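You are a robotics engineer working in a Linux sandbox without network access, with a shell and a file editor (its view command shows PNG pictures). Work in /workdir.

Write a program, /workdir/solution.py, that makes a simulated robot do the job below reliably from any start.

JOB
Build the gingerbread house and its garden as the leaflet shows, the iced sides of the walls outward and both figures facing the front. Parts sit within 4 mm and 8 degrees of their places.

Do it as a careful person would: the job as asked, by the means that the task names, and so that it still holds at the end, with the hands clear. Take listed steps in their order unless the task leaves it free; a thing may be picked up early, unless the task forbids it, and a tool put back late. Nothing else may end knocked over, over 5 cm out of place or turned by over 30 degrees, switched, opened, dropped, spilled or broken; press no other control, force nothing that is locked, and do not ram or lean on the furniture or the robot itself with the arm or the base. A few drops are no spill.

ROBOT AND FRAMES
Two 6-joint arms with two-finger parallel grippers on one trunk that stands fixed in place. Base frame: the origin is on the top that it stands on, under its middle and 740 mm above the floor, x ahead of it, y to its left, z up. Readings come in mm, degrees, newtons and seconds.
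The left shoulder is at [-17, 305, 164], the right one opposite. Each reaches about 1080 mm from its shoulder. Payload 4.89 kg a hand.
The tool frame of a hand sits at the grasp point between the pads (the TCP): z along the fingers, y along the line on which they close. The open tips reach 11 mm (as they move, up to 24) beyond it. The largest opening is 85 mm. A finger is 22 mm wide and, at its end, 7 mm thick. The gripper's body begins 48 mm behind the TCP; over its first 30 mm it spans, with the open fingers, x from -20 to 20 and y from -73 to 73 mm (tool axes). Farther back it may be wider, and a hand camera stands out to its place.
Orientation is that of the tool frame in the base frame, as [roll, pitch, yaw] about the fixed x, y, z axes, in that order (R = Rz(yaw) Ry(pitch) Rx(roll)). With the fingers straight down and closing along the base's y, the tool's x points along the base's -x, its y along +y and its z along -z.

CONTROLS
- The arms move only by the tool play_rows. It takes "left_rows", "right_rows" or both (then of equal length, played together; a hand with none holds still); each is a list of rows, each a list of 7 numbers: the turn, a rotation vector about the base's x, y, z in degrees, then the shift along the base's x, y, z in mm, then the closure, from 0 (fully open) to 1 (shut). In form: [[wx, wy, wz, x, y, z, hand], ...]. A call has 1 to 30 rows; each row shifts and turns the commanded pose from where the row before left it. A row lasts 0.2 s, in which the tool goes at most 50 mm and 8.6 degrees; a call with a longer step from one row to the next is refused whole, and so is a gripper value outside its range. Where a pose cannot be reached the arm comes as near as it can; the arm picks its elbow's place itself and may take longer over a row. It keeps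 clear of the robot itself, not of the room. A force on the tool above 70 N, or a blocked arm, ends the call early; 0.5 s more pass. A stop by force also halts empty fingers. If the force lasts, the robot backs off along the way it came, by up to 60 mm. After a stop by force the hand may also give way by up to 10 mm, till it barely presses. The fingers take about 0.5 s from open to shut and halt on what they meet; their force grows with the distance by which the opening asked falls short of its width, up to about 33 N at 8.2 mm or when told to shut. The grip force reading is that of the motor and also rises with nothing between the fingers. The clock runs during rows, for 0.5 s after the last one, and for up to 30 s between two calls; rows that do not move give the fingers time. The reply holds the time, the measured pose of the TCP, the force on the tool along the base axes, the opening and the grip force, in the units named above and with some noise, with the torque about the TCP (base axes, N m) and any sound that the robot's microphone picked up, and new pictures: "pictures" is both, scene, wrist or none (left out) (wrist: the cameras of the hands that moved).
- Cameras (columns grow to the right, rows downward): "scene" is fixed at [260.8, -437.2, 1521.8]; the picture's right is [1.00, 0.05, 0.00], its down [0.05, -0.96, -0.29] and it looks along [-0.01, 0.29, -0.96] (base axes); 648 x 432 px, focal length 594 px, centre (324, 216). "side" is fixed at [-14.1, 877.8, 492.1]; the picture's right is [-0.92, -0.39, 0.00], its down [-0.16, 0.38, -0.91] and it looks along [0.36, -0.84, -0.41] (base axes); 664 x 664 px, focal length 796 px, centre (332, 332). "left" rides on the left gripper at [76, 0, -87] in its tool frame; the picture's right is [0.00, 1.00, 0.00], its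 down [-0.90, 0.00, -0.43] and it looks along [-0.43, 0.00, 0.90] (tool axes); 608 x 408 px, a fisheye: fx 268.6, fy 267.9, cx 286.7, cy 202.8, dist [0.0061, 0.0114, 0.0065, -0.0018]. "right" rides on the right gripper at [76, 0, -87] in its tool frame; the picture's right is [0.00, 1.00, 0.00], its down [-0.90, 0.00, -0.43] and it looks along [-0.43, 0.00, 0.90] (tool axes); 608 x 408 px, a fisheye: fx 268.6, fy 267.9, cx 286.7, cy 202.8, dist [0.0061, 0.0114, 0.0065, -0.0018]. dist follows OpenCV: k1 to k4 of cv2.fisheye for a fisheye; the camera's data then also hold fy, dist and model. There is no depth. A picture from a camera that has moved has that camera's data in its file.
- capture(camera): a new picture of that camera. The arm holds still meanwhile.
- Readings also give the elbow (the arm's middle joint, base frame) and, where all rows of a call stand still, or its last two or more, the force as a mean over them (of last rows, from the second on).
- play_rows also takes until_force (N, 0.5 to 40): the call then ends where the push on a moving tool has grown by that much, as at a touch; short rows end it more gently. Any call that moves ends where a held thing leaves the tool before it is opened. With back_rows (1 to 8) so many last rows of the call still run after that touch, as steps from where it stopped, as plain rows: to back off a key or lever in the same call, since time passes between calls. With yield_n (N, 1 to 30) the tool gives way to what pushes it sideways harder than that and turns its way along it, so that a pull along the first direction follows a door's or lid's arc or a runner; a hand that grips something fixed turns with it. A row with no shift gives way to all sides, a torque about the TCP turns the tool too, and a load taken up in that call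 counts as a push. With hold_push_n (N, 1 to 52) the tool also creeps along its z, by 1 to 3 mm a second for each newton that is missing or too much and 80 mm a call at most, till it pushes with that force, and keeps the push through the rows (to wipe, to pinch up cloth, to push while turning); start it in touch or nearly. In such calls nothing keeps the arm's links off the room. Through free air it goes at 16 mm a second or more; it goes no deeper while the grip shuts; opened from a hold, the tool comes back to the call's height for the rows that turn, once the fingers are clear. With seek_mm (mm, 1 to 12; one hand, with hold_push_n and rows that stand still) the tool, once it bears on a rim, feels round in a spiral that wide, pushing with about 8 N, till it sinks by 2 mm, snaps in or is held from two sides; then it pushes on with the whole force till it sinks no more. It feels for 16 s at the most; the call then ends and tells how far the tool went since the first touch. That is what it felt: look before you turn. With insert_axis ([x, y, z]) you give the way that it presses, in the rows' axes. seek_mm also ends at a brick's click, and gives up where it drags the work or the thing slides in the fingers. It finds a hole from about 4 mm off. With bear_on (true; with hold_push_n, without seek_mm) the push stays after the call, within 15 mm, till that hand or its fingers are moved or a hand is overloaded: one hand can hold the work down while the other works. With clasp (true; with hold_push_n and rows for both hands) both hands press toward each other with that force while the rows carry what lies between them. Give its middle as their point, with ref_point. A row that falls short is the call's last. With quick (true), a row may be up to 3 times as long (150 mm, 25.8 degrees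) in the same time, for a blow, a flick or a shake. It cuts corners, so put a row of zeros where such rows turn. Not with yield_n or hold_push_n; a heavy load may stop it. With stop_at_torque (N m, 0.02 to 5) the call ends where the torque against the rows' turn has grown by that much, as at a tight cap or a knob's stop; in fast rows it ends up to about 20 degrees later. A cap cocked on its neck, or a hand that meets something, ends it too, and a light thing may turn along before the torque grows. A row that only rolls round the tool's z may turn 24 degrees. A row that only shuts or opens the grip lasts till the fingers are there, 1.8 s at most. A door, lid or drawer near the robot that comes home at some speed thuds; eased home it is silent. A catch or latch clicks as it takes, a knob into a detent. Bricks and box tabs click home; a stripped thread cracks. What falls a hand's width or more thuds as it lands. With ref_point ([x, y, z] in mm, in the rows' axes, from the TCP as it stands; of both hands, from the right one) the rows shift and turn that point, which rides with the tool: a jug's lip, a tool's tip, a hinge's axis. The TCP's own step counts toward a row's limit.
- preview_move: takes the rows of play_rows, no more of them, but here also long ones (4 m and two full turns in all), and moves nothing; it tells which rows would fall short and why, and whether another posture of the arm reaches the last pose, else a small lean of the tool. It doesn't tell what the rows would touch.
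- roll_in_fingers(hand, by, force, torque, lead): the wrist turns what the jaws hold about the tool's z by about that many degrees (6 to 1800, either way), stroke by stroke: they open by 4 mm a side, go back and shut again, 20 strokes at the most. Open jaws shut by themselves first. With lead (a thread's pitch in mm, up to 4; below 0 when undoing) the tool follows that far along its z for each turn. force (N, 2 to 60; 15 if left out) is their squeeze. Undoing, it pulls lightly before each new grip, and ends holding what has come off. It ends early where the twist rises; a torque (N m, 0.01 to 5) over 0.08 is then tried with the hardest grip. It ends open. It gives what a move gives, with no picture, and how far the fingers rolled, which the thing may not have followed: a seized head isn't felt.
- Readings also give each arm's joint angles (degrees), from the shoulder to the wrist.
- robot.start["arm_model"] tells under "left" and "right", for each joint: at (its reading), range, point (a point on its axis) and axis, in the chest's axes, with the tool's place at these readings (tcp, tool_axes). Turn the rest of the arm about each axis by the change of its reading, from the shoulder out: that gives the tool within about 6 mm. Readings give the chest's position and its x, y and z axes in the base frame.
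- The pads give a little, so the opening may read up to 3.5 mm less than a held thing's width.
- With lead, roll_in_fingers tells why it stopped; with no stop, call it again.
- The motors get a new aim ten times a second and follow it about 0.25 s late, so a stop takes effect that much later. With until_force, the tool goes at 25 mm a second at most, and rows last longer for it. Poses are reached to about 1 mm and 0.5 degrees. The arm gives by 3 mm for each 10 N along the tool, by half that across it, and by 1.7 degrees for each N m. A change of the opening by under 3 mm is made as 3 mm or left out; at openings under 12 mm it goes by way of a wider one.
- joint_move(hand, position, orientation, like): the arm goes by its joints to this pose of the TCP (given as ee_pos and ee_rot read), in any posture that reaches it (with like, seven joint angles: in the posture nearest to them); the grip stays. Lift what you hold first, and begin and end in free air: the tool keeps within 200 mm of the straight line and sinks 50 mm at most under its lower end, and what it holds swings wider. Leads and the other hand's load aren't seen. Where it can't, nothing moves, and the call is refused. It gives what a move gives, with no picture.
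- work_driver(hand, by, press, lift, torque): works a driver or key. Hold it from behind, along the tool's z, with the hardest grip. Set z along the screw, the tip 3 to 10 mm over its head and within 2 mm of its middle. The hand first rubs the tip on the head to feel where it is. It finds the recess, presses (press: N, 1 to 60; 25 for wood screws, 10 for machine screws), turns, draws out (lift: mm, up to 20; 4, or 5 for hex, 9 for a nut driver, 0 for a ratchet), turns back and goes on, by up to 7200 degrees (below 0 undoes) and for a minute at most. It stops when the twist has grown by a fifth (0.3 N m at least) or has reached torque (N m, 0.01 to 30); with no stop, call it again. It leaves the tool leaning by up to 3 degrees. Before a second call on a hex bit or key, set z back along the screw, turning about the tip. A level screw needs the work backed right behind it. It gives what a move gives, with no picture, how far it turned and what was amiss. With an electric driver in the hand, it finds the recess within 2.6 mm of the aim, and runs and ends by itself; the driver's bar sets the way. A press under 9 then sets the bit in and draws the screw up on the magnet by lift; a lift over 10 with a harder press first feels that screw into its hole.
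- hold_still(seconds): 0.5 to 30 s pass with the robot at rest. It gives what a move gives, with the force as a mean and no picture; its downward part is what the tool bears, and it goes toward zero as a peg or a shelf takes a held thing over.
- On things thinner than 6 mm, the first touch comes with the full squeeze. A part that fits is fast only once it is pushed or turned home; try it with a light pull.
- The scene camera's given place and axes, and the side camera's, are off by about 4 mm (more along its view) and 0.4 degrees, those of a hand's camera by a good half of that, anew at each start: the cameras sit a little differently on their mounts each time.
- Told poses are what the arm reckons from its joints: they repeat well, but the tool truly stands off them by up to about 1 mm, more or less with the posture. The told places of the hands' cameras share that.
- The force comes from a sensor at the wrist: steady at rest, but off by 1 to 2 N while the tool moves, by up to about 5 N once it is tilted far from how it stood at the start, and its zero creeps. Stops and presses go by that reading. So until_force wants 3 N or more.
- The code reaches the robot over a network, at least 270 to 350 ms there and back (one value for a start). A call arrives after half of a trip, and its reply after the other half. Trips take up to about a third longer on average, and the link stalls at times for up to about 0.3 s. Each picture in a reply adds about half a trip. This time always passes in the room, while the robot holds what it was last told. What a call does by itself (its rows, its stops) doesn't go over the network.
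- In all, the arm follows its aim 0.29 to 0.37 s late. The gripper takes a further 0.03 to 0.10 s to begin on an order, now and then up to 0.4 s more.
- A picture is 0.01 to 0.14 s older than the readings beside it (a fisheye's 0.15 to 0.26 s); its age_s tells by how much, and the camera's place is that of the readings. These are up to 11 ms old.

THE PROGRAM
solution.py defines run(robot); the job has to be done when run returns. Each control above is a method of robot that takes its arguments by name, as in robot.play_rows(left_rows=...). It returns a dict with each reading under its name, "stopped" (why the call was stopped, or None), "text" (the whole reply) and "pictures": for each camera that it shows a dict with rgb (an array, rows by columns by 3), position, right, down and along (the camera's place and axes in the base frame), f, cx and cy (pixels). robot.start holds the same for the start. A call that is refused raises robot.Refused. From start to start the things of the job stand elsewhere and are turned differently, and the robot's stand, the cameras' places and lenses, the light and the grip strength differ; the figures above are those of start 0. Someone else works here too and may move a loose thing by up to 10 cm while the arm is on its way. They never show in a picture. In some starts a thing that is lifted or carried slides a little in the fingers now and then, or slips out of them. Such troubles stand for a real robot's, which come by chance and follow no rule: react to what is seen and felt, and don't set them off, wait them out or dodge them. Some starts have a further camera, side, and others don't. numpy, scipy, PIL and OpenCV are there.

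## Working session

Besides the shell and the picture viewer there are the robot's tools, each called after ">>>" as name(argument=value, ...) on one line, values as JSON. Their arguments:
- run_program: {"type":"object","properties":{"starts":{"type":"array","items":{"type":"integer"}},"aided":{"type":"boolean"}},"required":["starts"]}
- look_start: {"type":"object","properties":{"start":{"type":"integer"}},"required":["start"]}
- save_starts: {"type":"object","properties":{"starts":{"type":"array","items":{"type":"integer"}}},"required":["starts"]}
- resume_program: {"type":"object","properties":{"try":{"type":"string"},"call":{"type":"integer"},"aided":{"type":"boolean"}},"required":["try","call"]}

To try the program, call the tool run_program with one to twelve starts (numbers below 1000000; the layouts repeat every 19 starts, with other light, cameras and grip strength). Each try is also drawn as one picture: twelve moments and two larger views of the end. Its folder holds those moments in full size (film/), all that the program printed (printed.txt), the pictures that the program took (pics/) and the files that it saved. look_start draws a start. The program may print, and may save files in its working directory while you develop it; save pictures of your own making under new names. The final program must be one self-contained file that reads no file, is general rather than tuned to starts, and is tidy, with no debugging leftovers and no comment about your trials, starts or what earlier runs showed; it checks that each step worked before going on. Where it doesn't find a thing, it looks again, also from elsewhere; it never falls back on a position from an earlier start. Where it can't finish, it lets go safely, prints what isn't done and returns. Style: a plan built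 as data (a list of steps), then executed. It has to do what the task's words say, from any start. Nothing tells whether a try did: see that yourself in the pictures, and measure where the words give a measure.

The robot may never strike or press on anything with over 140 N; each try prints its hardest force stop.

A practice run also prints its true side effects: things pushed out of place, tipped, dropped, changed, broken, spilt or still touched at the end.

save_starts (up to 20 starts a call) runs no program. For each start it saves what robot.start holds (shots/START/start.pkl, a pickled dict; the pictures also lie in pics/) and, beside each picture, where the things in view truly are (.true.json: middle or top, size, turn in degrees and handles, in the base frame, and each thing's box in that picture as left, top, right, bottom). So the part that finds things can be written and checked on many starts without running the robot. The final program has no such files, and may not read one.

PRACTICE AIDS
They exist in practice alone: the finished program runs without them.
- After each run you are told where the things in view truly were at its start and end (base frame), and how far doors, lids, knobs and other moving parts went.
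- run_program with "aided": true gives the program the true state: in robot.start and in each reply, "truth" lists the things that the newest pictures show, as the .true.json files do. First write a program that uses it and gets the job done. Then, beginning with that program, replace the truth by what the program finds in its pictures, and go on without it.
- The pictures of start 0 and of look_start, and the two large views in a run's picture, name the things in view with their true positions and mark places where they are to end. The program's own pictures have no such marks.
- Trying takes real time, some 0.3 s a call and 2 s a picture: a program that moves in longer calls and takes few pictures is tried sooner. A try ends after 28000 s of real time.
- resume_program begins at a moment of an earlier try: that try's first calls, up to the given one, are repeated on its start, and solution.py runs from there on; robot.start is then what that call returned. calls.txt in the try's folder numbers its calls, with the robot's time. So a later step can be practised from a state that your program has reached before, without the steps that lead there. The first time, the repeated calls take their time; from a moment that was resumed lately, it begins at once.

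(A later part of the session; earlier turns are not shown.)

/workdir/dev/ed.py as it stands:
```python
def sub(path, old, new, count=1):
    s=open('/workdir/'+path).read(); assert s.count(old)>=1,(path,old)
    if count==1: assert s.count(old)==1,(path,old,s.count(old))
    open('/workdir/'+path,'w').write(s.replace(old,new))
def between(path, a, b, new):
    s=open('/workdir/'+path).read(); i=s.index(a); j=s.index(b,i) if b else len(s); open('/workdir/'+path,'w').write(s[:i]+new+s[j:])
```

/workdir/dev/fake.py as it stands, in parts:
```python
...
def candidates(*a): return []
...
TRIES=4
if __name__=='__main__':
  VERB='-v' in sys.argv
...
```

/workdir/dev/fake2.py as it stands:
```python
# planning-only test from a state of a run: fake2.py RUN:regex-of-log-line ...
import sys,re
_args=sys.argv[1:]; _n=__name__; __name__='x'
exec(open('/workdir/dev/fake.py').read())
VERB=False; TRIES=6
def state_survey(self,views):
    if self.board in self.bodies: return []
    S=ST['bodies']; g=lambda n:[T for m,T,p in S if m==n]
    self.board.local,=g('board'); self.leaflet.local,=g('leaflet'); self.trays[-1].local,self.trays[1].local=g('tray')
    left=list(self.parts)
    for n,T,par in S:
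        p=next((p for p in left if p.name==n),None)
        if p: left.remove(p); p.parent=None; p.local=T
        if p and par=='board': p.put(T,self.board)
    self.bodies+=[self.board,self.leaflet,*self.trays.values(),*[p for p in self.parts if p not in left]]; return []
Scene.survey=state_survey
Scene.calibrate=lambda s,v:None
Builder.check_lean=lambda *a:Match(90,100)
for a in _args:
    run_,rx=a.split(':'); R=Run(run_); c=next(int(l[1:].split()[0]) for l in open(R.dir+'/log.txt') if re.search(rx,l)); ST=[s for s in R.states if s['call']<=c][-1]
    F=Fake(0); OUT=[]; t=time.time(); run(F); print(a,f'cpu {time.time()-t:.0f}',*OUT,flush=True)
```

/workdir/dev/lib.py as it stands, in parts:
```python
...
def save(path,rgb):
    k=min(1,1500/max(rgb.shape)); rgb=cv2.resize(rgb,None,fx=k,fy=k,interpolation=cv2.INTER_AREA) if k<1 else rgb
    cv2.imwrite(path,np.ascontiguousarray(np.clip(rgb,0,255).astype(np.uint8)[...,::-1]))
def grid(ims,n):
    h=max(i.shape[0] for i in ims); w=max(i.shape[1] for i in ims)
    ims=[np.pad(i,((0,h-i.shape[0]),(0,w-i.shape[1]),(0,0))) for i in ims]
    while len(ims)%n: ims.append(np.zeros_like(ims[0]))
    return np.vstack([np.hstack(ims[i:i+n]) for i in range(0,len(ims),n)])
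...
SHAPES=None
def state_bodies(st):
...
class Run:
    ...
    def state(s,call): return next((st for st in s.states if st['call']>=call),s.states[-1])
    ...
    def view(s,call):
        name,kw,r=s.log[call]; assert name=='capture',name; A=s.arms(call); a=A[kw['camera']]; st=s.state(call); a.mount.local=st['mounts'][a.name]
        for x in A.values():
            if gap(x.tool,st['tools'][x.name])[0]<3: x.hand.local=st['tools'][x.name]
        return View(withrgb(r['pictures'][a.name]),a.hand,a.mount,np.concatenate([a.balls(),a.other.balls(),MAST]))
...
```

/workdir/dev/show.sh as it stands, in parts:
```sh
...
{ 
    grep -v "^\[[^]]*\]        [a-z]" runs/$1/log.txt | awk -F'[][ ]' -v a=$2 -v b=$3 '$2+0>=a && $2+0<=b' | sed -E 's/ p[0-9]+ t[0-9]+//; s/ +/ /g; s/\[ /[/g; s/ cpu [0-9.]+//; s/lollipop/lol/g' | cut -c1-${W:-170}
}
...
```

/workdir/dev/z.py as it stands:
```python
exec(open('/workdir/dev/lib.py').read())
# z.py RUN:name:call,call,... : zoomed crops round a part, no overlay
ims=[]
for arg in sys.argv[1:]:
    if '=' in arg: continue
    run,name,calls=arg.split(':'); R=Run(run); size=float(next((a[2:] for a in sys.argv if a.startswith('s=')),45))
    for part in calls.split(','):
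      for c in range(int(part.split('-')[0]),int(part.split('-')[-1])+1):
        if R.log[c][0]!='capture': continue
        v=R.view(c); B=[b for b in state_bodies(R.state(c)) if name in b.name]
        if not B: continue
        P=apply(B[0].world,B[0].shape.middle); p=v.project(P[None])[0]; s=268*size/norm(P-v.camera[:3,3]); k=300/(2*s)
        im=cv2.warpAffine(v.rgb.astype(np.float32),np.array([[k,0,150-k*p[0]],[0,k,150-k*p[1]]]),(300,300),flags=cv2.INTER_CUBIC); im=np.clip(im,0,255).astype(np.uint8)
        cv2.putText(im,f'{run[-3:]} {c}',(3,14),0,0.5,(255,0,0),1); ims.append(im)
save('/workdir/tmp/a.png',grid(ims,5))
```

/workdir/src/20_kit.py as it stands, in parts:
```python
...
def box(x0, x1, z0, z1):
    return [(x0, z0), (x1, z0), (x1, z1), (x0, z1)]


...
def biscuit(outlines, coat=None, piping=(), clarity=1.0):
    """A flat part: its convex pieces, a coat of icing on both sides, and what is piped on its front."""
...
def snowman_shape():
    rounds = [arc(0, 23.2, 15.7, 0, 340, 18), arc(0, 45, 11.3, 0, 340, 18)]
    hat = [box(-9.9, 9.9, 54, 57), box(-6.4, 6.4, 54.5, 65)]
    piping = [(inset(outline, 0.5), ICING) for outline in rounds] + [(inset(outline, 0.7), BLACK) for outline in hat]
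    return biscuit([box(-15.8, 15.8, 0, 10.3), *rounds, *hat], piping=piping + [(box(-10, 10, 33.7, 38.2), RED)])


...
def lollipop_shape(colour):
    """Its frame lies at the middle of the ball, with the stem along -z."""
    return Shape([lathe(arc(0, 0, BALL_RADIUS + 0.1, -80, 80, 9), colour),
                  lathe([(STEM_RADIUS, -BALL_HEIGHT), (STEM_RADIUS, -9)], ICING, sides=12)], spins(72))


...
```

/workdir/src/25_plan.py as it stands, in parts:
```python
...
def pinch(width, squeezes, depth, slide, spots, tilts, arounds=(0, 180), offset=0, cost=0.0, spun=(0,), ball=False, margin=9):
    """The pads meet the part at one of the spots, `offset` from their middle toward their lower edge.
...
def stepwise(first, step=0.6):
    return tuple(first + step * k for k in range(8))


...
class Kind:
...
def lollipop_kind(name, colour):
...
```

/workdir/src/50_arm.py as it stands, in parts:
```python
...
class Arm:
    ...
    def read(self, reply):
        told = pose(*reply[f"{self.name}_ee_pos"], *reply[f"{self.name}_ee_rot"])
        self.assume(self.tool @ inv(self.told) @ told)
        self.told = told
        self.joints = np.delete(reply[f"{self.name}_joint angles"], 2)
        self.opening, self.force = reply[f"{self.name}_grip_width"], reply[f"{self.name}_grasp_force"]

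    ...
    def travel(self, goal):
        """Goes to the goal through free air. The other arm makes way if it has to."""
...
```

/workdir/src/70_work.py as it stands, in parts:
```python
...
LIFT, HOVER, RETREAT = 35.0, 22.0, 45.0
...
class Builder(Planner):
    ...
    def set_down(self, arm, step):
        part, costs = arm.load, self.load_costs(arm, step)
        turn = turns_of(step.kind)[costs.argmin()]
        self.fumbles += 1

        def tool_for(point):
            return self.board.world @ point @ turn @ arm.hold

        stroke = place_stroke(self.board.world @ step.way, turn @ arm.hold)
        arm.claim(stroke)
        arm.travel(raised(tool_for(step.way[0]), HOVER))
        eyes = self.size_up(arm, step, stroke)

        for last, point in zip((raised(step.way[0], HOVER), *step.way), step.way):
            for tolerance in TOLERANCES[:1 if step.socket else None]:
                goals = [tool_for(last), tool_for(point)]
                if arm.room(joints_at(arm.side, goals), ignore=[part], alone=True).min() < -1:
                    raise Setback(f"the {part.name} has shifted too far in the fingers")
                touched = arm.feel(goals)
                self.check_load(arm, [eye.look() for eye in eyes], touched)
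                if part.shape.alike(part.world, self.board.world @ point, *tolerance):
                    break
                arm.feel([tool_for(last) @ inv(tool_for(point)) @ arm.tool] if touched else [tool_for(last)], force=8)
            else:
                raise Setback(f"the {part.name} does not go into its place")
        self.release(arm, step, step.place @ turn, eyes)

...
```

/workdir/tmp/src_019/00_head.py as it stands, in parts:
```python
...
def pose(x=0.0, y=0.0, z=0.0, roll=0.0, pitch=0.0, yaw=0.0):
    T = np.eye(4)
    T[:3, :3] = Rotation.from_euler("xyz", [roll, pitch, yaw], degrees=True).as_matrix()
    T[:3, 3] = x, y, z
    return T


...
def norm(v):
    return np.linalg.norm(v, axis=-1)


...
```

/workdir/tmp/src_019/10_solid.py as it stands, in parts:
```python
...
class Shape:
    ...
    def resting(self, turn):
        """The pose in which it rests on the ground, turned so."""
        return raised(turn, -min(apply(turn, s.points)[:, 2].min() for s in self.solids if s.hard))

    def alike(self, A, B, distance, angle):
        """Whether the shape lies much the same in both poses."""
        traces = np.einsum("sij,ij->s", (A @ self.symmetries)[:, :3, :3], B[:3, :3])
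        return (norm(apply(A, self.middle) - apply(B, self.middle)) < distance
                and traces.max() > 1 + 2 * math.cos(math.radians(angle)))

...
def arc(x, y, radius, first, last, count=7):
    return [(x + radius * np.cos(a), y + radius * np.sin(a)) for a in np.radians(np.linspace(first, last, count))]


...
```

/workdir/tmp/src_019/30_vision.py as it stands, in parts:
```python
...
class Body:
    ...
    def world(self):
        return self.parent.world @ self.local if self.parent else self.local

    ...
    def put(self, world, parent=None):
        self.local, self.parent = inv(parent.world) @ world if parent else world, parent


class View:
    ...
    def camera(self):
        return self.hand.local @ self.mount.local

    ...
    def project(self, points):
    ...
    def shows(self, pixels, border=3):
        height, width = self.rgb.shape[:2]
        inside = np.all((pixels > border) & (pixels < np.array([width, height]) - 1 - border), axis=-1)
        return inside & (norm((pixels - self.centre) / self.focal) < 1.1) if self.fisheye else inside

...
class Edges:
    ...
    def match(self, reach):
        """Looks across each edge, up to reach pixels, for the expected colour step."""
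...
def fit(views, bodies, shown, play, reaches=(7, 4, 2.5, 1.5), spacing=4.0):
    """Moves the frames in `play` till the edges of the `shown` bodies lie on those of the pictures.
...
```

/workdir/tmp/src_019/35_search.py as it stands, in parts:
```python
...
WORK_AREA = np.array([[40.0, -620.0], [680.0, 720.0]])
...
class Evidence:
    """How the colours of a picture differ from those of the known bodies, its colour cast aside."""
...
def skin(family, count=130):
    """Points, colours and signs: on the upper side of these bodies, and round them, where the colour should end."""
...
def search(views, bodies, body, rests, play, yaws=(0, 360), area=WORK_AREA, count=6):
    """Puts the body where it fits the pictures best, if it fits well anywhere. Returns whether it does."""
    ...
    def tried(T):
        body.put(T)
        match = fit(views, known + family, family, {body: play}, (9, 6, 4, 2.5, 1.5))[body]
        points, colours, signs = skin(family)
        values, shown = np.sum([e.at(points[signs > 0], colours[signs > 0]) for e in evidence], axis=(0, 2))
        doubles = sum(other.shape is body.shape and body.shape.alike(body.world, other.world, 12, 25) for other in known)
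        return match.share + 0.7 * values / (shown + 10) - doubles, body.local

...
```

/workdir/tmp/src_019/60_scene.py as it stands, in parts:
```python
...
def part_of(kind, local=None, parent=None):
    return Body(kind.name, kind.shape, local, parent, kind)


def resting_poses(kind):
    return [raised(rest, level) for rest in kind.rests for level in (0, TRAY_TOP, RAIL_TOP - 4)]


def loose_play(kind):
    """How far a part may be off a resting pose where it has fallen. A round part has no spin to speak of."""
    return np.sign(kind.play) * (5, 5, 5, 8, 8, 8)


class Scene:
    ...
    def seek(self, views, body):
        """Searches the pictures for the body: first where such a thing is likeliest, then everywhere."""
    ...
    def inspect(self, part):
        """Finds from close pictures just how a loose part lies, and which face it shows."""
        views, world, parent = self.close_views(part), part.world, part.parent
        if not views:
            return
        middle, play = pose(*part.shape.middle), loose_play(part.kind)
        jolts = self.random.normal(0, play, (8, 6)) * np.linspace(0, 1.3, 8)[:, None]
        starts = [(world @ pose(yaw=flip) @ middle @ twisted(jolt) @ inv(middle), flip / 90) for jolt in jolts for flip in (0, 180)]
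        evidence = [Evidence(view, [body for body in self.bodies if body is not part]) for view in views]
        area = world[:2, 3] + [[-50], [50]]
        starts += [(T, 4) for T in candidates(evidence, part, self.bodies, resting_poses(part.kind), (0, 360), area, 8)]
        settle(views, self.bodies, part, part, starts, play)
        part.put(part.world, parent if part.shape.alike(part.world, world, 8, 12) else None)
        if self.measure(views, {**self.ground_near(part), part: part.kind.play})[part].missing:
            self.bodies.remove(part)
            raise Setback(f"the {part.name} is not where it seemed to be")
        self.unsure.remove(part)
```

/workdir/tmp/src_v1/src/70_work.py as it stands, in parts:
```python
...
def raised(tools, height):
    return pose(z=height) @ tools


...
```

```bash
cd /workdir; cat > tmp/e.py <<'E'
exec(open('/workdir/dev/ed.py').read())
P='src/25_plan.py'
between(P,'def lollipop_kind(','TREE_TIERS =','''def lollipop_kind(name, colour):
    """The ball is taken well between the pads or, where it lies in a tight spot, between their very corners."""
    def by_ball(depth, rolls, tilts, arounds=range(0, 360, 15), **options):
        spots = [pose(roll=roll) for roll in rolls]
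        return pinch(2 * BALL_RADIUS, stepwise(1.5, 0.5), depth, (2, 1, 2, 8, 8, 8), spots, tilts, arounds, ball=True, **options)

    shape, tight = lollipop_shape(colour), dict(tilts=range(-48, 49, 12), arounds=[0], spun=range(0, 360, 10), margin=7)
    grips = [by_ball(7.5, [0], range(0, 61, 10)),
             by_ball(5, [0], range(20, 61, 10), offset=6, cost=1),
             by_ball(4, (0, 9, -9), offset=6.5, cost=2, **tight),
             by_ball(3, (0, 10, -10, 20, -20), offset=7.5, cost=5, **tight)]
    return Kind(name, shape, grips, [shape.resting(pose(roll=roll)) for roll in (80, 0)], [], (4, 4, 4, 7, 7, 0))


''')
E
python3 tmp/e.py; export OMP_NUM_THREADS=1; (python3 dev/fake2.py "019_start46:inspected purple" "019_start45:inspected orange" "019_start45:inspected purple"  > tmp/o1 2>&1 & python3 dev/fake2.py "019_start48:inspected purple" "019_start49:inspected purple" "016_start26:inspected purple" > tmp/o2 2>&1; wait); cat tmp/o1 tmp/o2 | cut -c1-300; awk '/STEP snowman/{p=1} /STEP left fence/{p=0} p' runs/019_start39/log.txt | grep -E "STEP|SETBACK|chose|pick|placed|inspected|lost|let go|stem\]" | sed -E 's/ cpu.*//' | cut -c1-170
```

```text
The house and its garden are built.
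019_start46:inspected purple cpu 111 purp/3:R49>45* purp/1:R40>40 fenc:R0>0 fenc/2:L24>24
The house and its garden are built.
019_start45:inspected orange cpu 13 fenc/2:L24>24* oran/2:L48>55 purp/3:R51>53 fenc:L0>0 fenc:R0>0
The house and its garden are built.
019_start45:inspected purple cpu 76 purp/3:R0>9* purp/1:R40>40 fenc:R0>0 fenc/2:L24>24
The house and its garden are built.
019_start48:inspected purple cpu 10 purp/3:R48>52 fenc:R0>0 fenc/2:L24>24
The house and its garden are built.
019_start49:inspected purple cpu 11 purp/2:L26>67 fenc:L0>0 fenc/2:R0>0
The house and its garden are built.
016_start26:inspected purple cpu 143 gabl:L0>0 gabl:R0>0 wall:L0>0 wall:R0>0 roof:R1>40 roof:R1>40 cand:R1>0 fork:L0>0 fork:R0>0 poin:L0>0 poin:R0>0 ging:L12>12 snow:R12>12 oran:L0>7 purp/3:R0>10* purp/1:R30>50 fenc:R0>0 fenc/2:L24>24
[366 p148 t936] STEP snowman 0
[366 p148 t936]   chose snowman [189.3 109.1  12.1  -0.1  -0.1 -89.3] cost 4.3
[366 p148 t936]   pick right snowman [ 301.9 -216.5    7.9    0.     0.   -90. ] grip 0 tilt 12 tool in part [  3.1  -0.   68.6 180.   12.    0. ]
[385 p154 t986] SETBACK the snowman has slipped out of the fingers
[402 p158 t1031] survey lost ['snowman']
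[420 p162 t1104] survey lost ['snowman']
[433 p165 t1162] survey lost ['snowman']
[433 p165 t1162] STEP snowman 1
[433 p165 t1162] SETBACK there is no way to bring the snowman to its place
[449 p169 t1227] survey lost ['snowman']
[467 p173 t1302] survey lost ['snowman']
[484 p177 t1376] survey lost ['snowman']
[484 p177 t1376] STEP snowman 2
[484 p177 t1376] SETBACK there is no way to bring the snowman to its place
[500 p181 t1444] survey lost ['snowman']
[517 p185 t1516] survey lost ['snowman']
[536 p189 t1598] survey lost ['snowman']
[536 p189 t1598] STEP snowman 3
[536 p189 t1598] SETBACK there is no way to bring the snowman to its place
[552 p193 t1670] survey lost []
[552 p193 t1670] STEP snowman 4
[556 p195 t1702]   inspected snowman [ 486.6 -254.     2.7  -90.9   -3.2  -74.4] -> [ 485.9 -253.4    3.2  -89.4   -0.2  -74.4]
[556 p195 t1702]   chose rack [347.6 -93.3   7.8   0.1   0.  -89.8] cost 10.7
[556 p195 t1702]   pick right snowman [ 485.9 -253.4    3.2  -89.4   -0.2  -74.4] grip 1 tilt 35 tool in part [  -0.   -24.    50.8 -180.    54.   -90. ]
[579 p205 t1761]   placed rack off by [-0.6 -0.4  0.7  0.   0.   0.2]
[579 p205 t1761] STEP snowman 5
[579 p205 t1761]   chose snowman [189.9 108.8  12.3   0.    0.1 -89.3] cost 4.2
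[579 p205 t1761]   pick right snowman [347.3 -92.7   8.6   0.1   0.1 -89.7] grip 0 tilt 12 tool in part [  3.1  -0.   68.6 180.   12.    0. ]
[605 p215 t1820]   placed snowman off by [-1.7  0.9  1.1  0.2 -0.6 -1.2]
[605 p215 t1820] STEP orange lollipop 0
[609 p217 t1831]   inspected orange lollipop [162.7 526.   12.2  82.6   0.6  27.9] -> [164.8 525.1  18.3  90.    0.6  26.7]
[609 p217 t1831]   chose table [393.3 609.1  10.5  80.    0.   54.5] cost 9.6
[609 p217 t1831]   pick left orange lollipop [164.8 525.1  18.3  90.    0.6  26.7] grip 1 tilt 50 tool in part [  4.6  16.8  -9.5 -33.3 -35.  111.2]
[624 p222 t1895]    held doubt [stem] False 3 turned 0.0 w 21.2 2.9 on board [-457.2  151.4   48.1   79.8    0.5  143.8]
[634 p228 t1908]   placed table off by [ 0.3  1.8  0.6 -0.9 -0.3 -0. ]
[634 p228 t1908] STEP orange lollipop 1
[634 p228 t1908]   chose orange lollipop [212.1 258.2  60.   -0.    0.1 -89.3] cost 7.0
[634 p228 t1908]   pick left orange lollipop [393.7 609.2  12.4  79.1  -0.1  54.2] grip 1 tilt 50 tool in part [  1.1  14.4  13.5 173.5 -28.9 -85.8]
[655 p233 t1968]    held doubt [stem] True 3 turned 0.2 w 20.0 2.4 on board [-110.4  -33.7  102.7   -0.1    0.1   41.5]
[668 p239 t1990]   placed orange lollipop off by [ 1.5  2.8  0.  -3.9  2.1  0. ]
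[668 p239 t1990] STEP purple lollipop 0
[672 p241 t2001]   inspected purple lollipop [ 229.5 -239.2   18.3   89.3   -0.4 -125. ] -> [ 227.7 -238.1   18.2   94.3   -1.2 -124.5]
[672 p241 t2001]   chose purple lollipop [214.8  41.6  59.7  -0.    0.  -89.2] cost 8.1
[672 p241 t2001]   pick left purple lollipop [ 227.7 -238.1   18.2   94.3   -1.2 -124.5] grip 1 tilt 30 tool in part [  0.7  19.6   2.8 170.  -63.9 -82.6]
[688 p246 t2056]    held doubt [stem] False 3 turned 0.0 w 20.3 2.0 on board [ 107.7  -33.2  101.3    0.     0.2 -104.5]
[690 p247 t2066]    held doubt [stem] False 4 turned 0.0 w 20.3 2.0 on board [ 107.7  -33.2  101.3   -0.     0.2 -104.5]
[692 p248 t2078]    held doubt [stem] False 5 turned 0.0 w 20.3 2.0 on board [ 107.7  -33.2  101.2   -0.     0.2 -104.5]
[692 p248 t2078] SETBACK it is not plain where the stem of the purple lollipop points
[697 p249 t2095] survey lost []
[697 p249 t2095] STEP purple lollipop 1
[704 p252 t2120]    held doubt [stem] False 3 turned 0.0 w 20.3 2.0 on board [ 107.8  -33.1  101.3   -0.     0.2 -105. ]
[706 p253 t2130]    held doubt [stem] False 4 turned 0.0 w 20.3 2.0 on board [ 107.8  -33.1  101.2   -0.     0.2 -105. ]
[708 p254 t2141]    held doubt [stem] False 5 turned 0.0 w 20.3 2.0 on board [ 107.8  -33.1  101.2   -0.     0.2 -105. ]
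[708 p254 t2141] SETBACK it is not plain where the stem of the purple lollipop points
[723 p257 t2186] survey lost []
[723 p257 t2186] STEP purple lollipop 2
[730 p260 t2214]    held doubt [stem] False 3 turned 0.0 w 20.3 1.5 on board [ 107.3  -33.5  101.9    0.2    0.1 -104.9]
[732 p261 t2225]    held doubt [stem] False 4 turned 0.0 w 20.3 1.5 on board [ 107.2  -33.5  101.8    0.2    0.1 -104.9]
[734 p262 t2237]    held doubt [stem] False 5 turned 0.0 w 20.3 1.5 on board [ 107.2  -33.5  101.7    0.2    0.1 -104.9]
[734 p262 t2237] SETBACK it is not plain where the stem of the purple lollipop points
[748 p265 t2276] survey lost []
[748 p265 t2276] STEP purple lollipop 3
[757 p268 t2312]    held doubt [stem] True 3 turned 1.2 w 20.3 1.4 on board [-486.2  -18.    49.    81.1    1.4  -57.4]
[767 p274 t2325]   placed table off by [ 0.2  1.  -0.1 -1.2  0.7 -0. ]
[767 p274 t2325] STEP purple lollipop 4
[767 p274 t2325]   chose purple lollipop [215.1  41.9  59.2   0.    0.1 -89.4] cost 7.9
[767 p274 t2325]   pick left purple lollipop [ 224.   635.1   11.5   78.8    0.1 -146.3] grip 1 tilt 40 tool in part [ -0.5  16.5  10.9 175.4  38.6  86.5]
[787 p279 t2385]    held doubt [stem] False 3 turned 0.0 w 19.6 2.0 on board [107.  -32.7 101.9   0.1  -0.1 150.1]
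[789 p280 t2396]    held doubt [stem] True 4 turned 3.9 w 19.6 2.0 on board [106.5 -32.2 102.2   3.9   0.8 152.2]
[802 p286 t2419]   placed purple lollipop off by [ 2.6  3.3  0.  -4.7  3.7  0. ]
```

```bash
cd /workdir; export OMP_NUM_THREADS=1; grep -E "^\[(68[0-9]|69[0-2]|70[0-8]) .*lead" runs/019_start39/log.txt | awk '{printf "%s ", $NF}'; python3 dev/z.py 019_start39:purple:680-692,699-708 s=60; cp tmp/a.png tmp/b.png; cat > tmp/q.py <<'E'
exec(open('/workdir/dev/lib.py').read())
R=Run('019_start39'); ims=[]
for c in range(386,434):
    if R.log[c][0]!='capture': continue
    v=R.view(c); P=np.array([486,-254,4.])+[-30,-8,0]; p=v.project(P[None])[0]; print(c,p.round(),norm(P-v.camera[:3,3]).round())
    if not v.shows(p[None])[0]: continue
    k=3.0; im=cv2.warpAffine(v.rgb.astype(np.float32),np.array([[k,0,150-k*p[0]],[0,k,150-k*p[1]]]),(300,300),flags=cv2.INTER_CUBIC); im=np.clip(im,0,255).astype(np.uint8); cv2.putText(im,str(c),(3,14),0,0.5,(255,0,0),1); ims.append(im)
save('/workdir/tmp/a.png',grid(ims,5))
E
python3 tmp/q.py; cat src/35_search.py
```

```text
0.4 0.3 0.7 0.9 0.2 0.7 1.3 0.8 0.7 0.8 1.1 1.4 389 [ 31. 229.] 861.0
393 [270. 240.] 509.0
397 [425. 113.] 550.0
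401 [493. 123.] 667.0
406 [106. -44.] 896.0
411 [323. 215.] 453.0
415 [172. 211.] 526.0
419 [76. 64.] 659.0
423 [179. 144.] 468.0
427 [477. 176.] 569.0
432 [493.  59.] 545.0
# ----------------------------------------------------------------------------
# Search: a thing is sought where the pictures show its colours and the known things don't explain them
# ----------------------------------------------------------------------------

WORK_AREA = np.array([[40.0, -620.0], [680.0, 720.0]])


def tones(rgb):
    """Brightness and two measures of hue, scaled so that like colours lie within about 1 of each other."""
    return np.log(np.asarray(rgb, np.float32) + 30) @ np.float32([[0.9, 6, 3], [0.9, -6, 3], [0.9, 0, -6]])


def commonest(samples):
    samples = samples[::len(samples) // 300 + 1]
    return samples[np.exp(-norm(samples[:, None] - samples) ** 2 * 3).sum(1).argmax()]


class Evidence:
    """How the colours of a picture differ from those of the known bodies, its colour cast aside."""

    def __init__(self, view, bodies):
        height, width = view.rgb.shape[:2]
        pixels = np.stack(np.meshgrid(np.arange(0.5, width, 2), np.arange(0.5, height, 2)), -1)
        drawn, depth, hidden = view.draw(bodies, pixels)
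        ground = view.camera[:2, 3] + view.rays(pixels)[..., :2] * depth[..., None]
        usable = ~hidden & view.shows(pixels) & ((ground > WORK_AREA[0]) & (ground < WORK_AREA[1])).all(-1)
        expected, seen = tones(drawn), tones(view.colours(pixels))
        areas = [(drawn == colour).all(-1) & usable for colour in (WOOD, TEAL, SNOW)]
        casts = [(area, commonest((seen - expected)[area])) for area in areas if np.count_nonzero(area) > 200]
        lit = expected + (np.mean([cast for _, cast in casts], axis=0) if casts else 0)
        for area, cast in casts:
            lit[area] = expected[area] + cast
        self.expected, lit, depth = (cv2.resize(image, (width, height), interpolation=cv2.INTER_NEAREST)
                                     for image in (expected, lit, depth))
        self.view, self.depth = view, np.minimum(depth + 8, view.robot_depth)
        seen = tones(cv2.GaussianBlur(view.rgb, (0, 0), 0.6))
        changes = np.array([seen - np.roll(lit, shift, (0, 1)) for shift in ((0, 0), (2, 0), (-2, 0), (0, 2), (0, -2))])
        self.change = unit(changes[0]) * norm(changes).min(0)[..., None]

    def at(self, points, colour):
        """How much the picture speaks for a new thing of this colour at the points, and whether it shows them."""
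        pixels = self.view.project(points)
        shown = self.view.shows(pixels) & (norm(points - self.view.camera[:3, 3]) < look_up(self.depth, pixels))
        change, wanted = look_up(self.change, pixels), tones(colour) - look_up(self.expected, pixels)
        size = np.clip(2 * (norm(change) - 0.3) / (norm(wanted) + 0.2), 0, 1)
        cosine = np.maximum((unit(change) * unit(wanted)).sum(-1), 0)
        return (size * (1.25 * cosine ** 4 - 0.25) - 0.3) * shown, shown


def family_of(body, bodies):
    return [body, *(other for other in bodies if body in other.chain()[1:])]


def skin(family, count=130):
    """Points, colours and signs: on the upper side of these bodies, and round them, where the colour should end."""
    random = np.random.default_rng(0)
    T, shape = family[0].world, family[0].shape

    def seen_through(targets, rays):
        origins = targets - 400 * rays
        casts = [body.shape.cast(apply(inv(body.world), origins), rays @ body.world[:3, :3]) for body in family]
        depths, _, colours = map(np.array, zip(*casts))
        first, index = depths.argmin(0), np.arange(len(rays))
        return depths[first, index] - 400, colours[first, index]

    inner = random.uniform(shape.low - 2, shape.high + 2, (2 * count, 3))
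    rim = random.normal(random.choice(shape.balls[:, :3], 4 * count), 1 + shape.radius / 40)
    targets = apply(T, random.permutation(np.concatenate([inner, rim])))
    rays = unit(random.normal([0, 0, -1], [0.3, 0.3, 0], targets.shape))
    depths, colours = seen_through(targets, rays)
    hit = np.flatnonzero(depths < np.inf)[:count]
    points, colours = targets[hit] + depths[hit, None] * rays[hit], colours[hit]

    around = apply(T, random.choice(shape.balls[:, :3], 20 * count))
    around += (6 + shape.radius / 20) * unit(random.normal(0, [1, 1, 0], around.shape))
    for ray in unit([(0.3, 0, -1), (-0.3, 0, -1), (0, 0.3, -1), (0, -0.3, -1)]):
        around = around[np.isinf(seen_through(around, np.tile(ray, (len(around), 1)))[0])]
    around = around[:2 * count // 3]
    colours = np.concatenate([colours, colours[norm(around[:, None] - points).argmin(1)]])
    return np.concatenate([points, around]), colours, np.repeat([1, -1], [len(points), len(around)])


def candidates(evidence, body, bodies, rests, yaws, area, count):
    """The likeliest poses of the body: one of its resting poses, turned, and shifted to a point of the area."""
    pitch = float(np.clip(body.shape.radius / 18, 2.5, 9))
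    margin = int(2 * body.shape.radius / pitch) + 6
    xs, ys = (np.arange(-margin, int((high - low) / pitch) + 1 + margin) * pitch + low for low, high in area.T)
    grid = np.stack([*np.meshgrid(xs, ys, indexing="ij"), np.zeros((len(xs), len(ys)))], -1)

    @functools.cache
    def plan_view(level, colour):
        values, shown = np.sum([e.at(grid + level * pitch * UP, colour) for e in evidence], axis=0)
        return (values / (shown + 0.3)).astype(np.float32)

    found = []
    for rest in rests:
        body.put(rest)
        points, colours, signs = skin(family_of(body, bodies))
        for yaw in np.arange(*yaws, 6 if body.shape.radius > 60 else 12):
            cells = np.round(apply(pose(yaw=yaw), points) / pitch).astype(int)
            score = sum(sign * plan_view(k, tuple(colour))[margin + i:i - margin, margin + j:j - margin]
                        for (i, j, k), colour, sign in zip(cells, colours, signs)) / len(cells)
            for _ in range(3):
                i, j = np.unravel_index(score.argmax(), score.shape)
                found.append((score[i, j], pose(xs[margin + i], ys[margin + j], yaw=yaw) @ rest))
                score[max(i - 8, 0):i + 9, max(j - 8, 0):j + 9] = -9
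    best = []
    for score, T in sorted(found, key=lambda item: -item[0]):
        if len(best) < count and not any(body.shape.alike(T, other, 12, 25) for other in best):
            best.append(T)
    return best


def search(views, bodies, body, rests, play, yaws=(0, 360), area=WORK_AREA, count=6):
    """Puts the body where it fits the pictures best, if it fits well anywhere. Returns whether it does."""
    family = family_of(body, bodies)
    known = [other for other in bodies if other not in family]
    evidence = [Evidence(view, known) for view in views]
    before = body.local, body.parent

    def tried(T):
        body.put(T)
        match = fit(views, known + family, family, {body: play}, (9, 6, 4, 2.5, 1.5))[body]
        points, colours, signs = skin(family)
        values, shown = np.sum([e.at(points[signs > 0], colours[signs > 0]) for e in evidence], axis=(0, 2))
        doubles = sum(other.shape is body.shape and body.shape.alike(body.world, other.world, 12, 25) for other in known)
        return match.share + 0.7 * values / (shown + 10) - doubles, body.local

    results = sorted(map(tried, candidates(evidence, body, bodies, rests, yaws, area, count)), key=lambda r: -r[0])
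    score, T = max([results[0], *(tried(T) for _, T in results[:2])], key=lambda result: result[0])
    body.local, body.parent = (T, None) if score > 0.6 else before
    return score > 0.6
```

View /workdir/tmp/a.png

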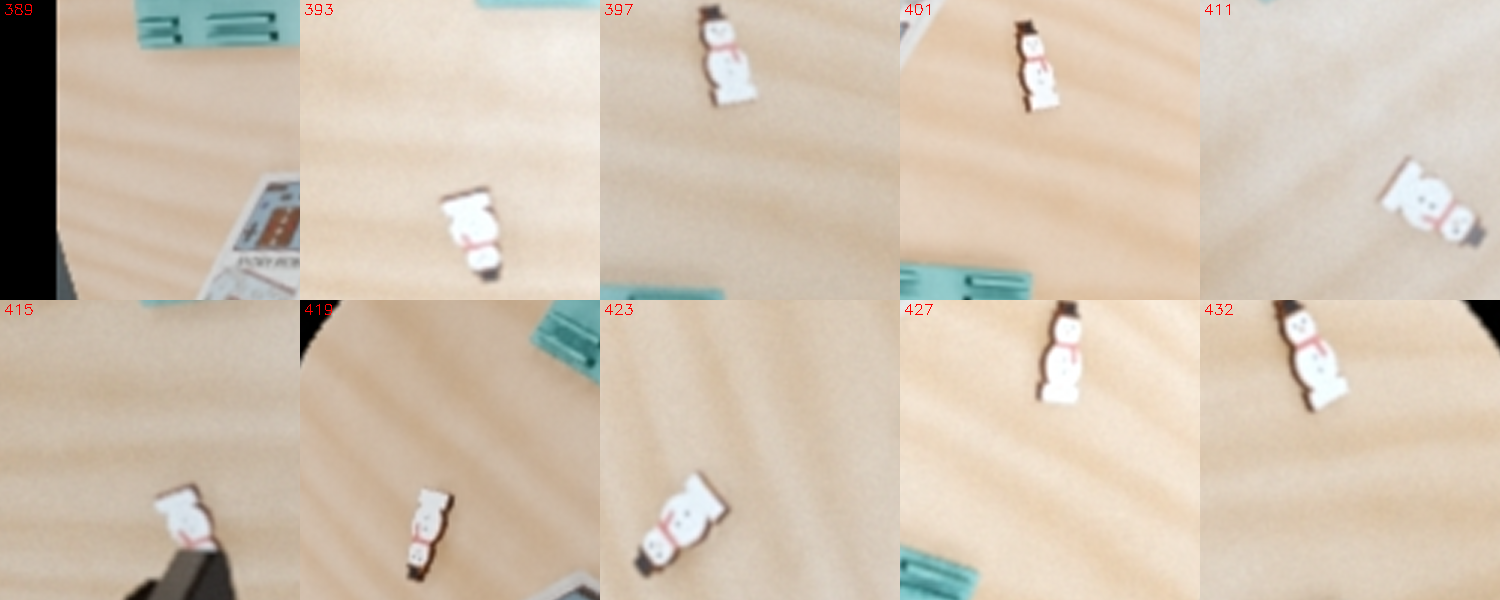

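View /workdir/tmp/b.png

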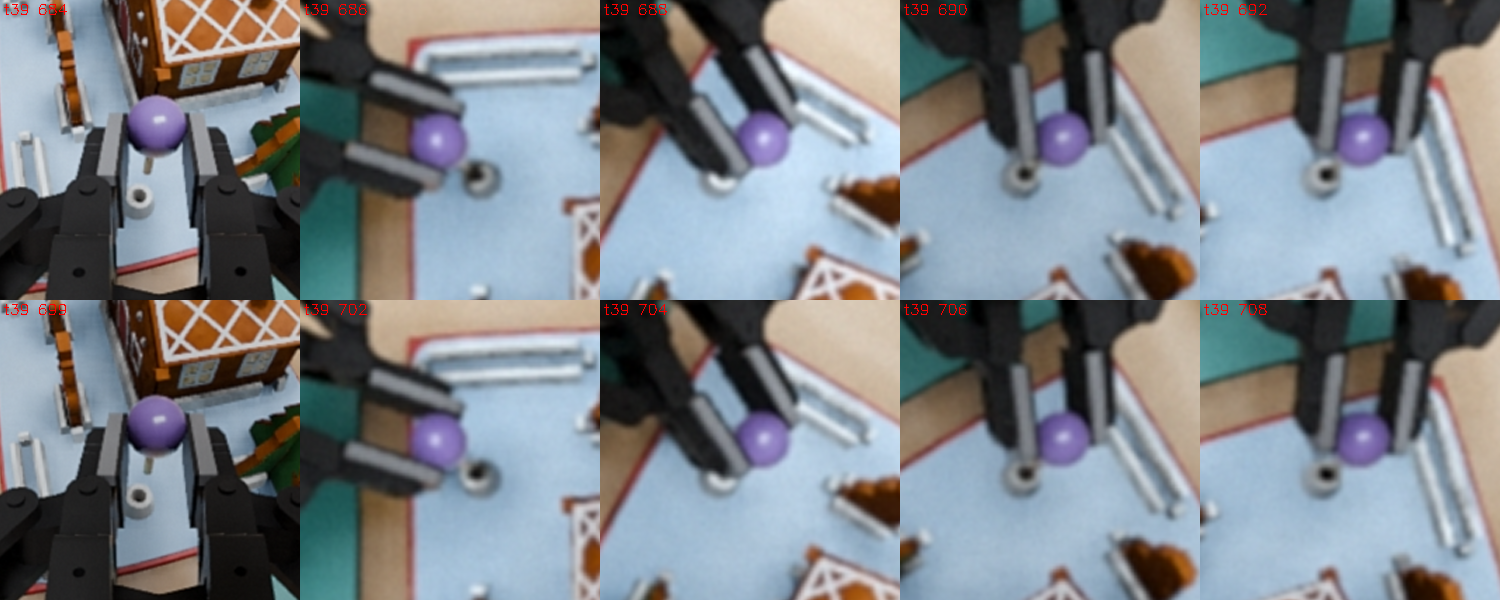

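```bash
cd /workdir; export OMP_NUM_THREADS=1; cat > dev/seek.py <<'E'
exec(open('/workdir/dev/lib.py').read())
def trial(R,calls,name,truth=None):
    B=state_bodies(R.state(calls[-1])); B=[b for b in B if b.name!=name]; kind=SHAPES[name]; body=part_of(kind)
    views=[R.view(c) for c in calls]; known=B; evidence=[Evidence(v,known) for v in views]; out=[]
    C=candidates(evidence,body,B,resting_poses(kind),(0,360),WORK_AREA,6)
    for T in C+([truth] if truth is not None else []):
        body.put(T); match=fit(views,known+[body],[body],{body:loose_play(kind)},(9,6,4,2.5,1.5))[body]
        points,colours,signs=skin([body]); values,shown=np.sum([e.at(points[signs>0],colours[signs>0]) for e in evidence],axis=(0,2))
        out.append(f'{body.world[:2,3].round()} {match.share:.2f}{0.7*values/(shown+10):+.2f}')
    print(calls,*out)
if __name__=='__main__':
    R=Run('019_start39'); caps=[c for c in range(386,553) if R.log[c][0]=='capture']; T=pose(485.9,-253.4,3.2,-89.4,-0.2,-74.4)
    for calls in ([389,393,397,401],[406,411,415,419],[423,427,432]): trial(R,calls,'snowman',T)
E
python3 dev/seek.py; cat > tmp/e.py <<'E'
exec(open('/workdir/dev/ed.py').read())
K='src/20_kit.py'
sub(K,'''    rounds = [arc(0, 23.2, 15.7, 0, 340, 18), arc(0, 45, 11.3, 0, 340, 18)]''','''    snow = [box(-15.8, 15.8, 0, 10.3), arc(0, 23.2, 15.7, 0, 340, 18), arc(0, 45, 11.3, 0, 340, 18)]''')
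sub(K,'for outline in rounds]','for outline in snow]')
sub(K,'biscuit([box(-15.8, 15.8, 0, 10.3), *rounds, *hat],','biscuit(snow + hat,')
E
python3 tmp/e.py; python3 dev/seek.py; grep -n -E "^(WOOD|TEAL|SNOW|ICING|BISCUIT|[A-Z, ]+ = \()" src/10_solid.py src/30_vision.py
```

```text
[389, 393, 397, 401] [676. 717.] 0.12+0.15 [662. 720.] 0.18+0.12 [ 70. 492.] 0.00+0.16 [ 60. 510.] 0.00+0.13 [ 60. 552.] 0.00+0.14 [ 60. 545.] 0.00+0.15 [ 486. -253.] 0.55-0.07
[406, 411, 415, 419] [ 72. 500.] 0.00+0.16 [ 65. 500.] 0.00+0.17 [113. 500.] 0.11+0.02 [ 70. 552.] 0.00+0.14 [ 70. 552.] 0.00+0.15 [ 60. 525.] 0.00+0.15 [ 485. -254.] 0.57-0.03
[423, 427, 432] [ 55. 557.] 0.03+0.20 [ 75. 537.] 0.02+0.19 [105. 510.] 0.00+0.11 [116. 498.] 0.15+0.06 [ 62. 550.] 0.03+0.19 [105. 522.] 0.00+0.12 [ 487. -253.] 0.70-0.04
[389, 393, 397, 401] [676. 717.] 0.15+0.15 [662. 719.] 0.22+0.12 [ 486. -254.] 0.66-0.01 [ 70. 492.] 0.00+0.16 [ 60. 510.] 0.00+0.13 [ 60. 552.] 0.00+0.14 [ 486. -253.] 0.66-0.01
[406, 411, 415, 419] [ 485. -254.] 0.76+0.07 [ 485. -254.] 0.76+0.07 [ 536. -246.] 0.30-0.01 [ 517. -246.] 0.22-0.00 [ 504. -264.] 0.23+0.00 [ 72. 500.] 0.00+0.16 [ 485. -254.] 0.77+0.07
[423, 427, 432] [ 487. -253.] 0.81+0.05 [ 55. 557.] 0.03+0.20 [ 75. 537.] 0.02+0.19 [105. 510.] 0.00+0.11 [116. 498.] 0.14+0.06 [ 486. -253.] 0.81+0.05 [ 487. -253.] 0.81+0.05
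src/10_solid.py:5:WOOD = (210, 182, 150)
src/10_solid.py:6:TEAL = (135, 188, 185)
src/10_solid.py:7:BISCUIT = (188, 110, 45)
src/10_solid.py:8:SNOW = (206, 216, 230)
src/10_solid.py:9:ICING = (238, 235, 232)
src/10_solid.py:10:RED = (215, 90, 95)
src/10_solid.py:11:GREEN = (70, 135, 45)
src/10_solid.py:12:YELLOW = (235, 190, 60)
src/10_solid.py:13:ORANGE = (235, 142, 65)
src/10_solid.py:14:PURPLE = (170, 140, 220)
src/10_solid.py:15:PAPER = (200, 197, 194)
src/10_solid.py:16:BLACK = (45, 43, 43)
src/10_solid.py:17:ROOM = (150, 155, 160)
```

```bash
cd /workdir; export OMP_NUM_THREADS=1; grep -E "slipped|survey lost \['" runs/01[0-9]_*/log.txt | sed -E 's/runs.//; s/.log.txt//; s/ cpu.*//; s/ p[0-9]+ t[0-9]+//; s/SETBACK the //; s/has slipped out of the fingers/SLIP/; s/survey //' | awk -F: '{a[$1]=a[$1] " " $2} END{for(k in a) print k, a[k]}' | sort | cut -c1-260; cat > tmp/q.py <<'E'
exec(open('/workdir/dev/lib.py').read())
R=Run('019_start39'); ims=[]
for c in (389,401):
    v=R.view(c); B=[b for b in state_bodies(R.state(c)) if b.name!='snowman']; e=Evidence(v,B); im=v.rgb.copy()
    for P in ([60,545,0],[70,492,0],[676,717,0]):
        p=v.project(np.array([P],float))[0]; cv2.circle(im,(int(p[0]),int(p[1])),5,(255,0,0),1)
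    ims+=[im,np.clip(norm(e.change)*150*(e.depth>420),0,255)[...,None].repeat(3,2)]
save('/workdir/tmp/a.png',grid(ims,2))
E
python3 tmp/q.py
```

```text
012_start11  [167] lost ['leaflet'] [183] roof panel SLIP [210] roof panel SLIP [265] lost ['wall'] [284] roof panel SLIP [585] purple lollipop SLIP [601] lost ['wall'] [621] lost ['wall'] [653] lost ['wall'] [671] lost ['wall'] [685] lost ['wall'] [701] lost 
012_start17  [405] lost ['wall']
012_start3  [221] lost ['wall'] [238] lost ['wall'] [256] lost ['wall'] [291] lost ['wall'] [310] lost ['wall'] [328] lost ['wall'] [431] lost ['wall'] [445] lost ['wall', 'wall'] [449] lost ['candy stick'] [481] lost ['wall', 'wall', 'candy stick'] [498] lost
013_start13  [1080] forked tree half SLIP
013_start14  [231] roof panel SLIP [268] lost ['wall'] [285] lost ['wall'] [303] lost ['wall'] [319] lost ['wall'] [331] lost ['wall'] [349] lost ['wall'] [365] lost ['wall'] [383] lost ['wall'] [395] lost ['wall'] [411] lost ['wall'] [429] lost ['wall'] [466]
013_start4  [350] roof panel SLIP [406] roof panel SLIP
013_start7  [542] lost ['orange lollipop'] [609] orange lollipop SLIP
013_start9  [594] purple lollipop SLIP
014_start24  [418] orange lollipop SLIP
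014_start32  [596] purple lollipop SLIP
014_start37  [167] roof panel SLIP
015_start30  [117] orange lollipop SLIP
015_start33  [310] lost ['orange lollipop'] [377] lost ['orange lollipop']
016_start21  [146] purple lollipop SLIP
016_start30  [139] orange lollipop SLIP
019_start39  [385] snowman SLIP [402] lost ['snowman'] [420] lost ['snowman'] [433] lost ['snowman'] [449] lost ['snowman'] [467] lost ['snowman'] [484] lost ['snowman'] [500] lost ['snowman'] [517] lost ['snowman'] [536] lost ['snowman']
019_start45  [74] gable SLIP [202] roof panel SLIP
019_start48  [239] candy stick SLIP
```

View /workdir/tmp/a.png

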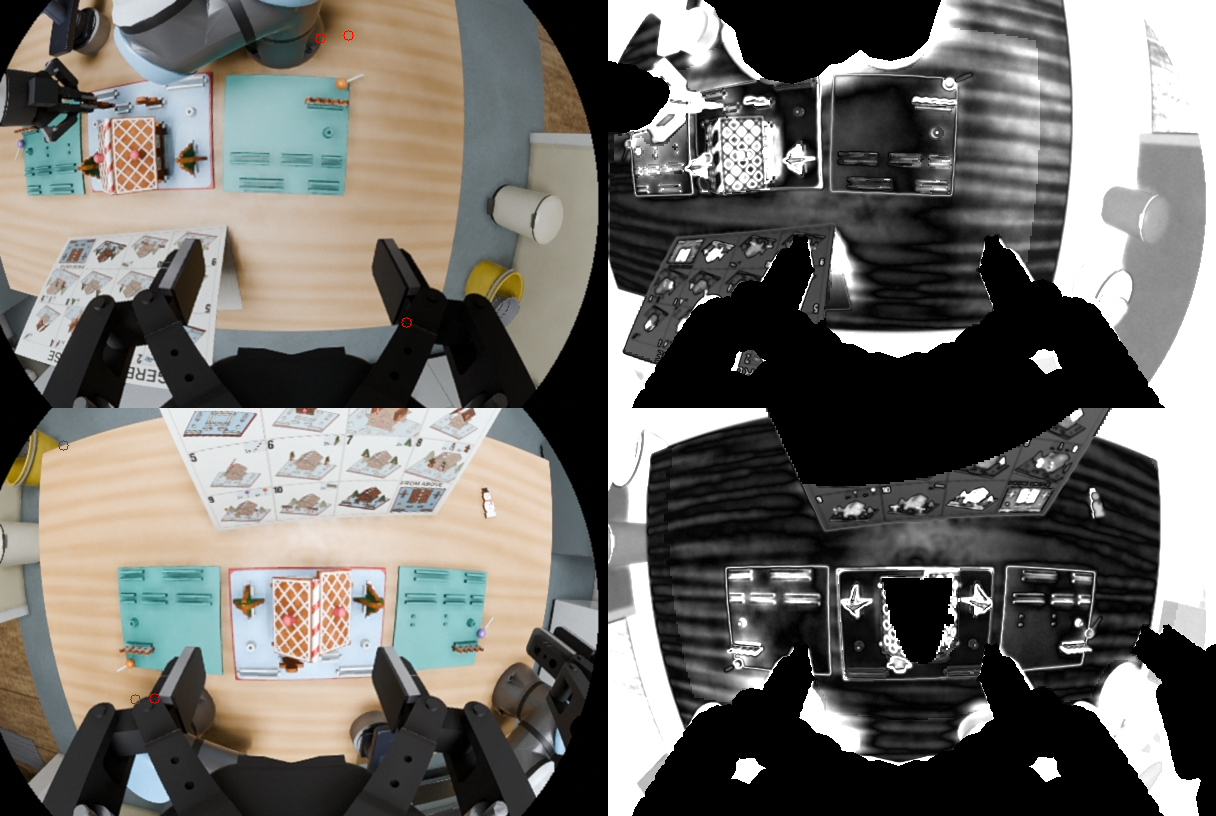

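```bash
cd /workdir; export OMP_NUM_THREADS=1; cat > tmp/e.py <<'E'
exec(open('/workdir/dev/ed.py').read())
S,W,C='src/35_search.py','src/70_work.py','src/60_scene.py'
sub(S,'''def candidates(evidence, body, bodies, rests, yaws, area, count):
    """The likeliest poses of the body: one of its resting poses, turned, and shifted to a point of the area."""''',
'''def candidates(evidence, body, bodies, rests, yaws, area):
    """Yields poses of the body, the likeliest first: a resting pose, turned, and shifted to a point of the area."""''')
between(S,'''            for _ in range(3):
''','def search(','''            for _ in range(6):
                i, j = np.unravel_index(score.argmax(), score.shape)
                found.append((score[i, j], pose(xs[margin + i], ys[margin + j], yaw=yaw) @ rest))
                score[max(i - 10, 0):i + 11, max(j - 10, 0):j + 11] = -9
    given = []
    for _, T in sorted(found, key=lambda item: -item[0]):
        nearby = [other for other in given if body.shape.alike(T, other, 40, 179)]
        if len(nearby) < (6 if len(given) < 6 else 3) and not any(body.shape.alike(T, other, 12, 25) for other in nearby):
            given.append(T)
            yield T


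''')
sub(S,'area=WORK_AREA, count=6):','area=WORK_AREA):')
between(S,'''    results = sorted(map(tried''','''    body.local, body.parent = (T, None)''','''    poses = candidates(evidence, body, bodies, rests, yaws, area)
    for count in (6, 18) if body.kind else (6,):
        results = sorted(map(tried, list(itertools.islice(poses, count))), key=lambda result: -result[0])
        score, T = max([*results[:1], *(tried(T) for _, T in results[:2])], key=lambda result: result[0])
        if score > 0.6:
            break
''')
sub(C,'''        starts += [(T, 4) for T in candidates(evidence, part, self.bodies, resting_poses(part.kind), (0, 360), area, 8)]''',
'''        others = candidates(evidence, part, self.bodies, resting_poses(part.kind), (0, 360), area)
        starts += [(T, 4) for T in itertools.islice(others, 8)]''')
sub(W,'''        arm.travel(raised(tool_for(step.way[0]), HOVER))
''','''        arm.travel(raised(tool_for(step.way[0]), HOVER * (2 * self.fumbles - 1 if step.socket else 1)))
''')
sub('dev/seek.py',"C=candidates(evidence,body,B,resting_poses(kind),(0,360),WORK_AREA,6)","C=list(itertools.islice(candidates(evidence,body,B,resting_poses(kind),(0,360),WORK_AREA),24))")
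sub('dev/seek.py',"out.append(","match.share>0.3 and out.append(f'#{next((i for i,c in enumerate(C) if c is T),-1)}'+")
E
python3 tmp/e.py; time python3 dev/seek.py; sed -n '/^def search/,$p' src/35_search.py
```

```text
[389, 393, 397, 401] #2[ 486. -254.] 0.66-0.01 #8[124. 320.] 0.37+0.00 #16[ 537. -244.] 0.30-0.06 #20[ 485. -249.] 0.61-0.01 #-1[ 486. -253.] 0.66-0.01
[406, 411, 415, 419] #0[ 485. -254.] 0.76+0.07 #1[ 485. -254.] 0.76+0.07 #2[ 536. -246.] 0.30-0.01 #17[495. -52.] 0.38-0.02 #-1[ 485. -254.] 0.77+0.07
[423, 427, 432] #0[ 487. -253.] 0.81+0.05 #5[ 486. -253.] 0.81+0.05 #7[ 534. -245.] 0.34-0.02 #-1[ 487. -253.] 0.81+0.05
def search(views, bodies, body, rests, play, yaws=(0, 360), area=WORK_AREA):
    """Puts the body where it fits the pictures best, if it fits well anywhere. Returns whether it does."""
    family = family_of(body, bodies)
    known = [other for other in bodies if other not in family]
    evidence = [Evidence(view, known) for view in views]
    before = body.local, body.parent

    def tried(T):
        body.put(T)
        match = fit(views, known + family, family, {body: play}, (9, 6, 4, 2.5, 1.5))[body]
        points, colours, signs = skin(family)
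        values, shown = np.sum([e.at(points[signs > 0], colours[signs > 0]) for e in evidence], axis=(0, 2))
        doubles = sum(other.shape is body.shape and body.shape.alike(body.world, other.world, 12, 25) for other in known)
        return match.share + 0.7 * values / (shown + 10) - doubles, body.local

    poses = candidates(evidence, body, bodies, rests, yaws, area)
    for count in (6, 18) if body.kind else (6,):
        results = sorted(map(tried, list(itertools.islice(poses, count))), key=lambda result: -result[0])
        score, T = max([*results[:1], *(tried(T) for _, T in results[:2])], key=lambda result: result[0])
        if score > 0.6:
            break
    body.local, body.parent = (T, None) if score > 0.6 else before
    return score > 0.6


real	1m21.351s
user	1m19.238s
sys	0m2.088s
```

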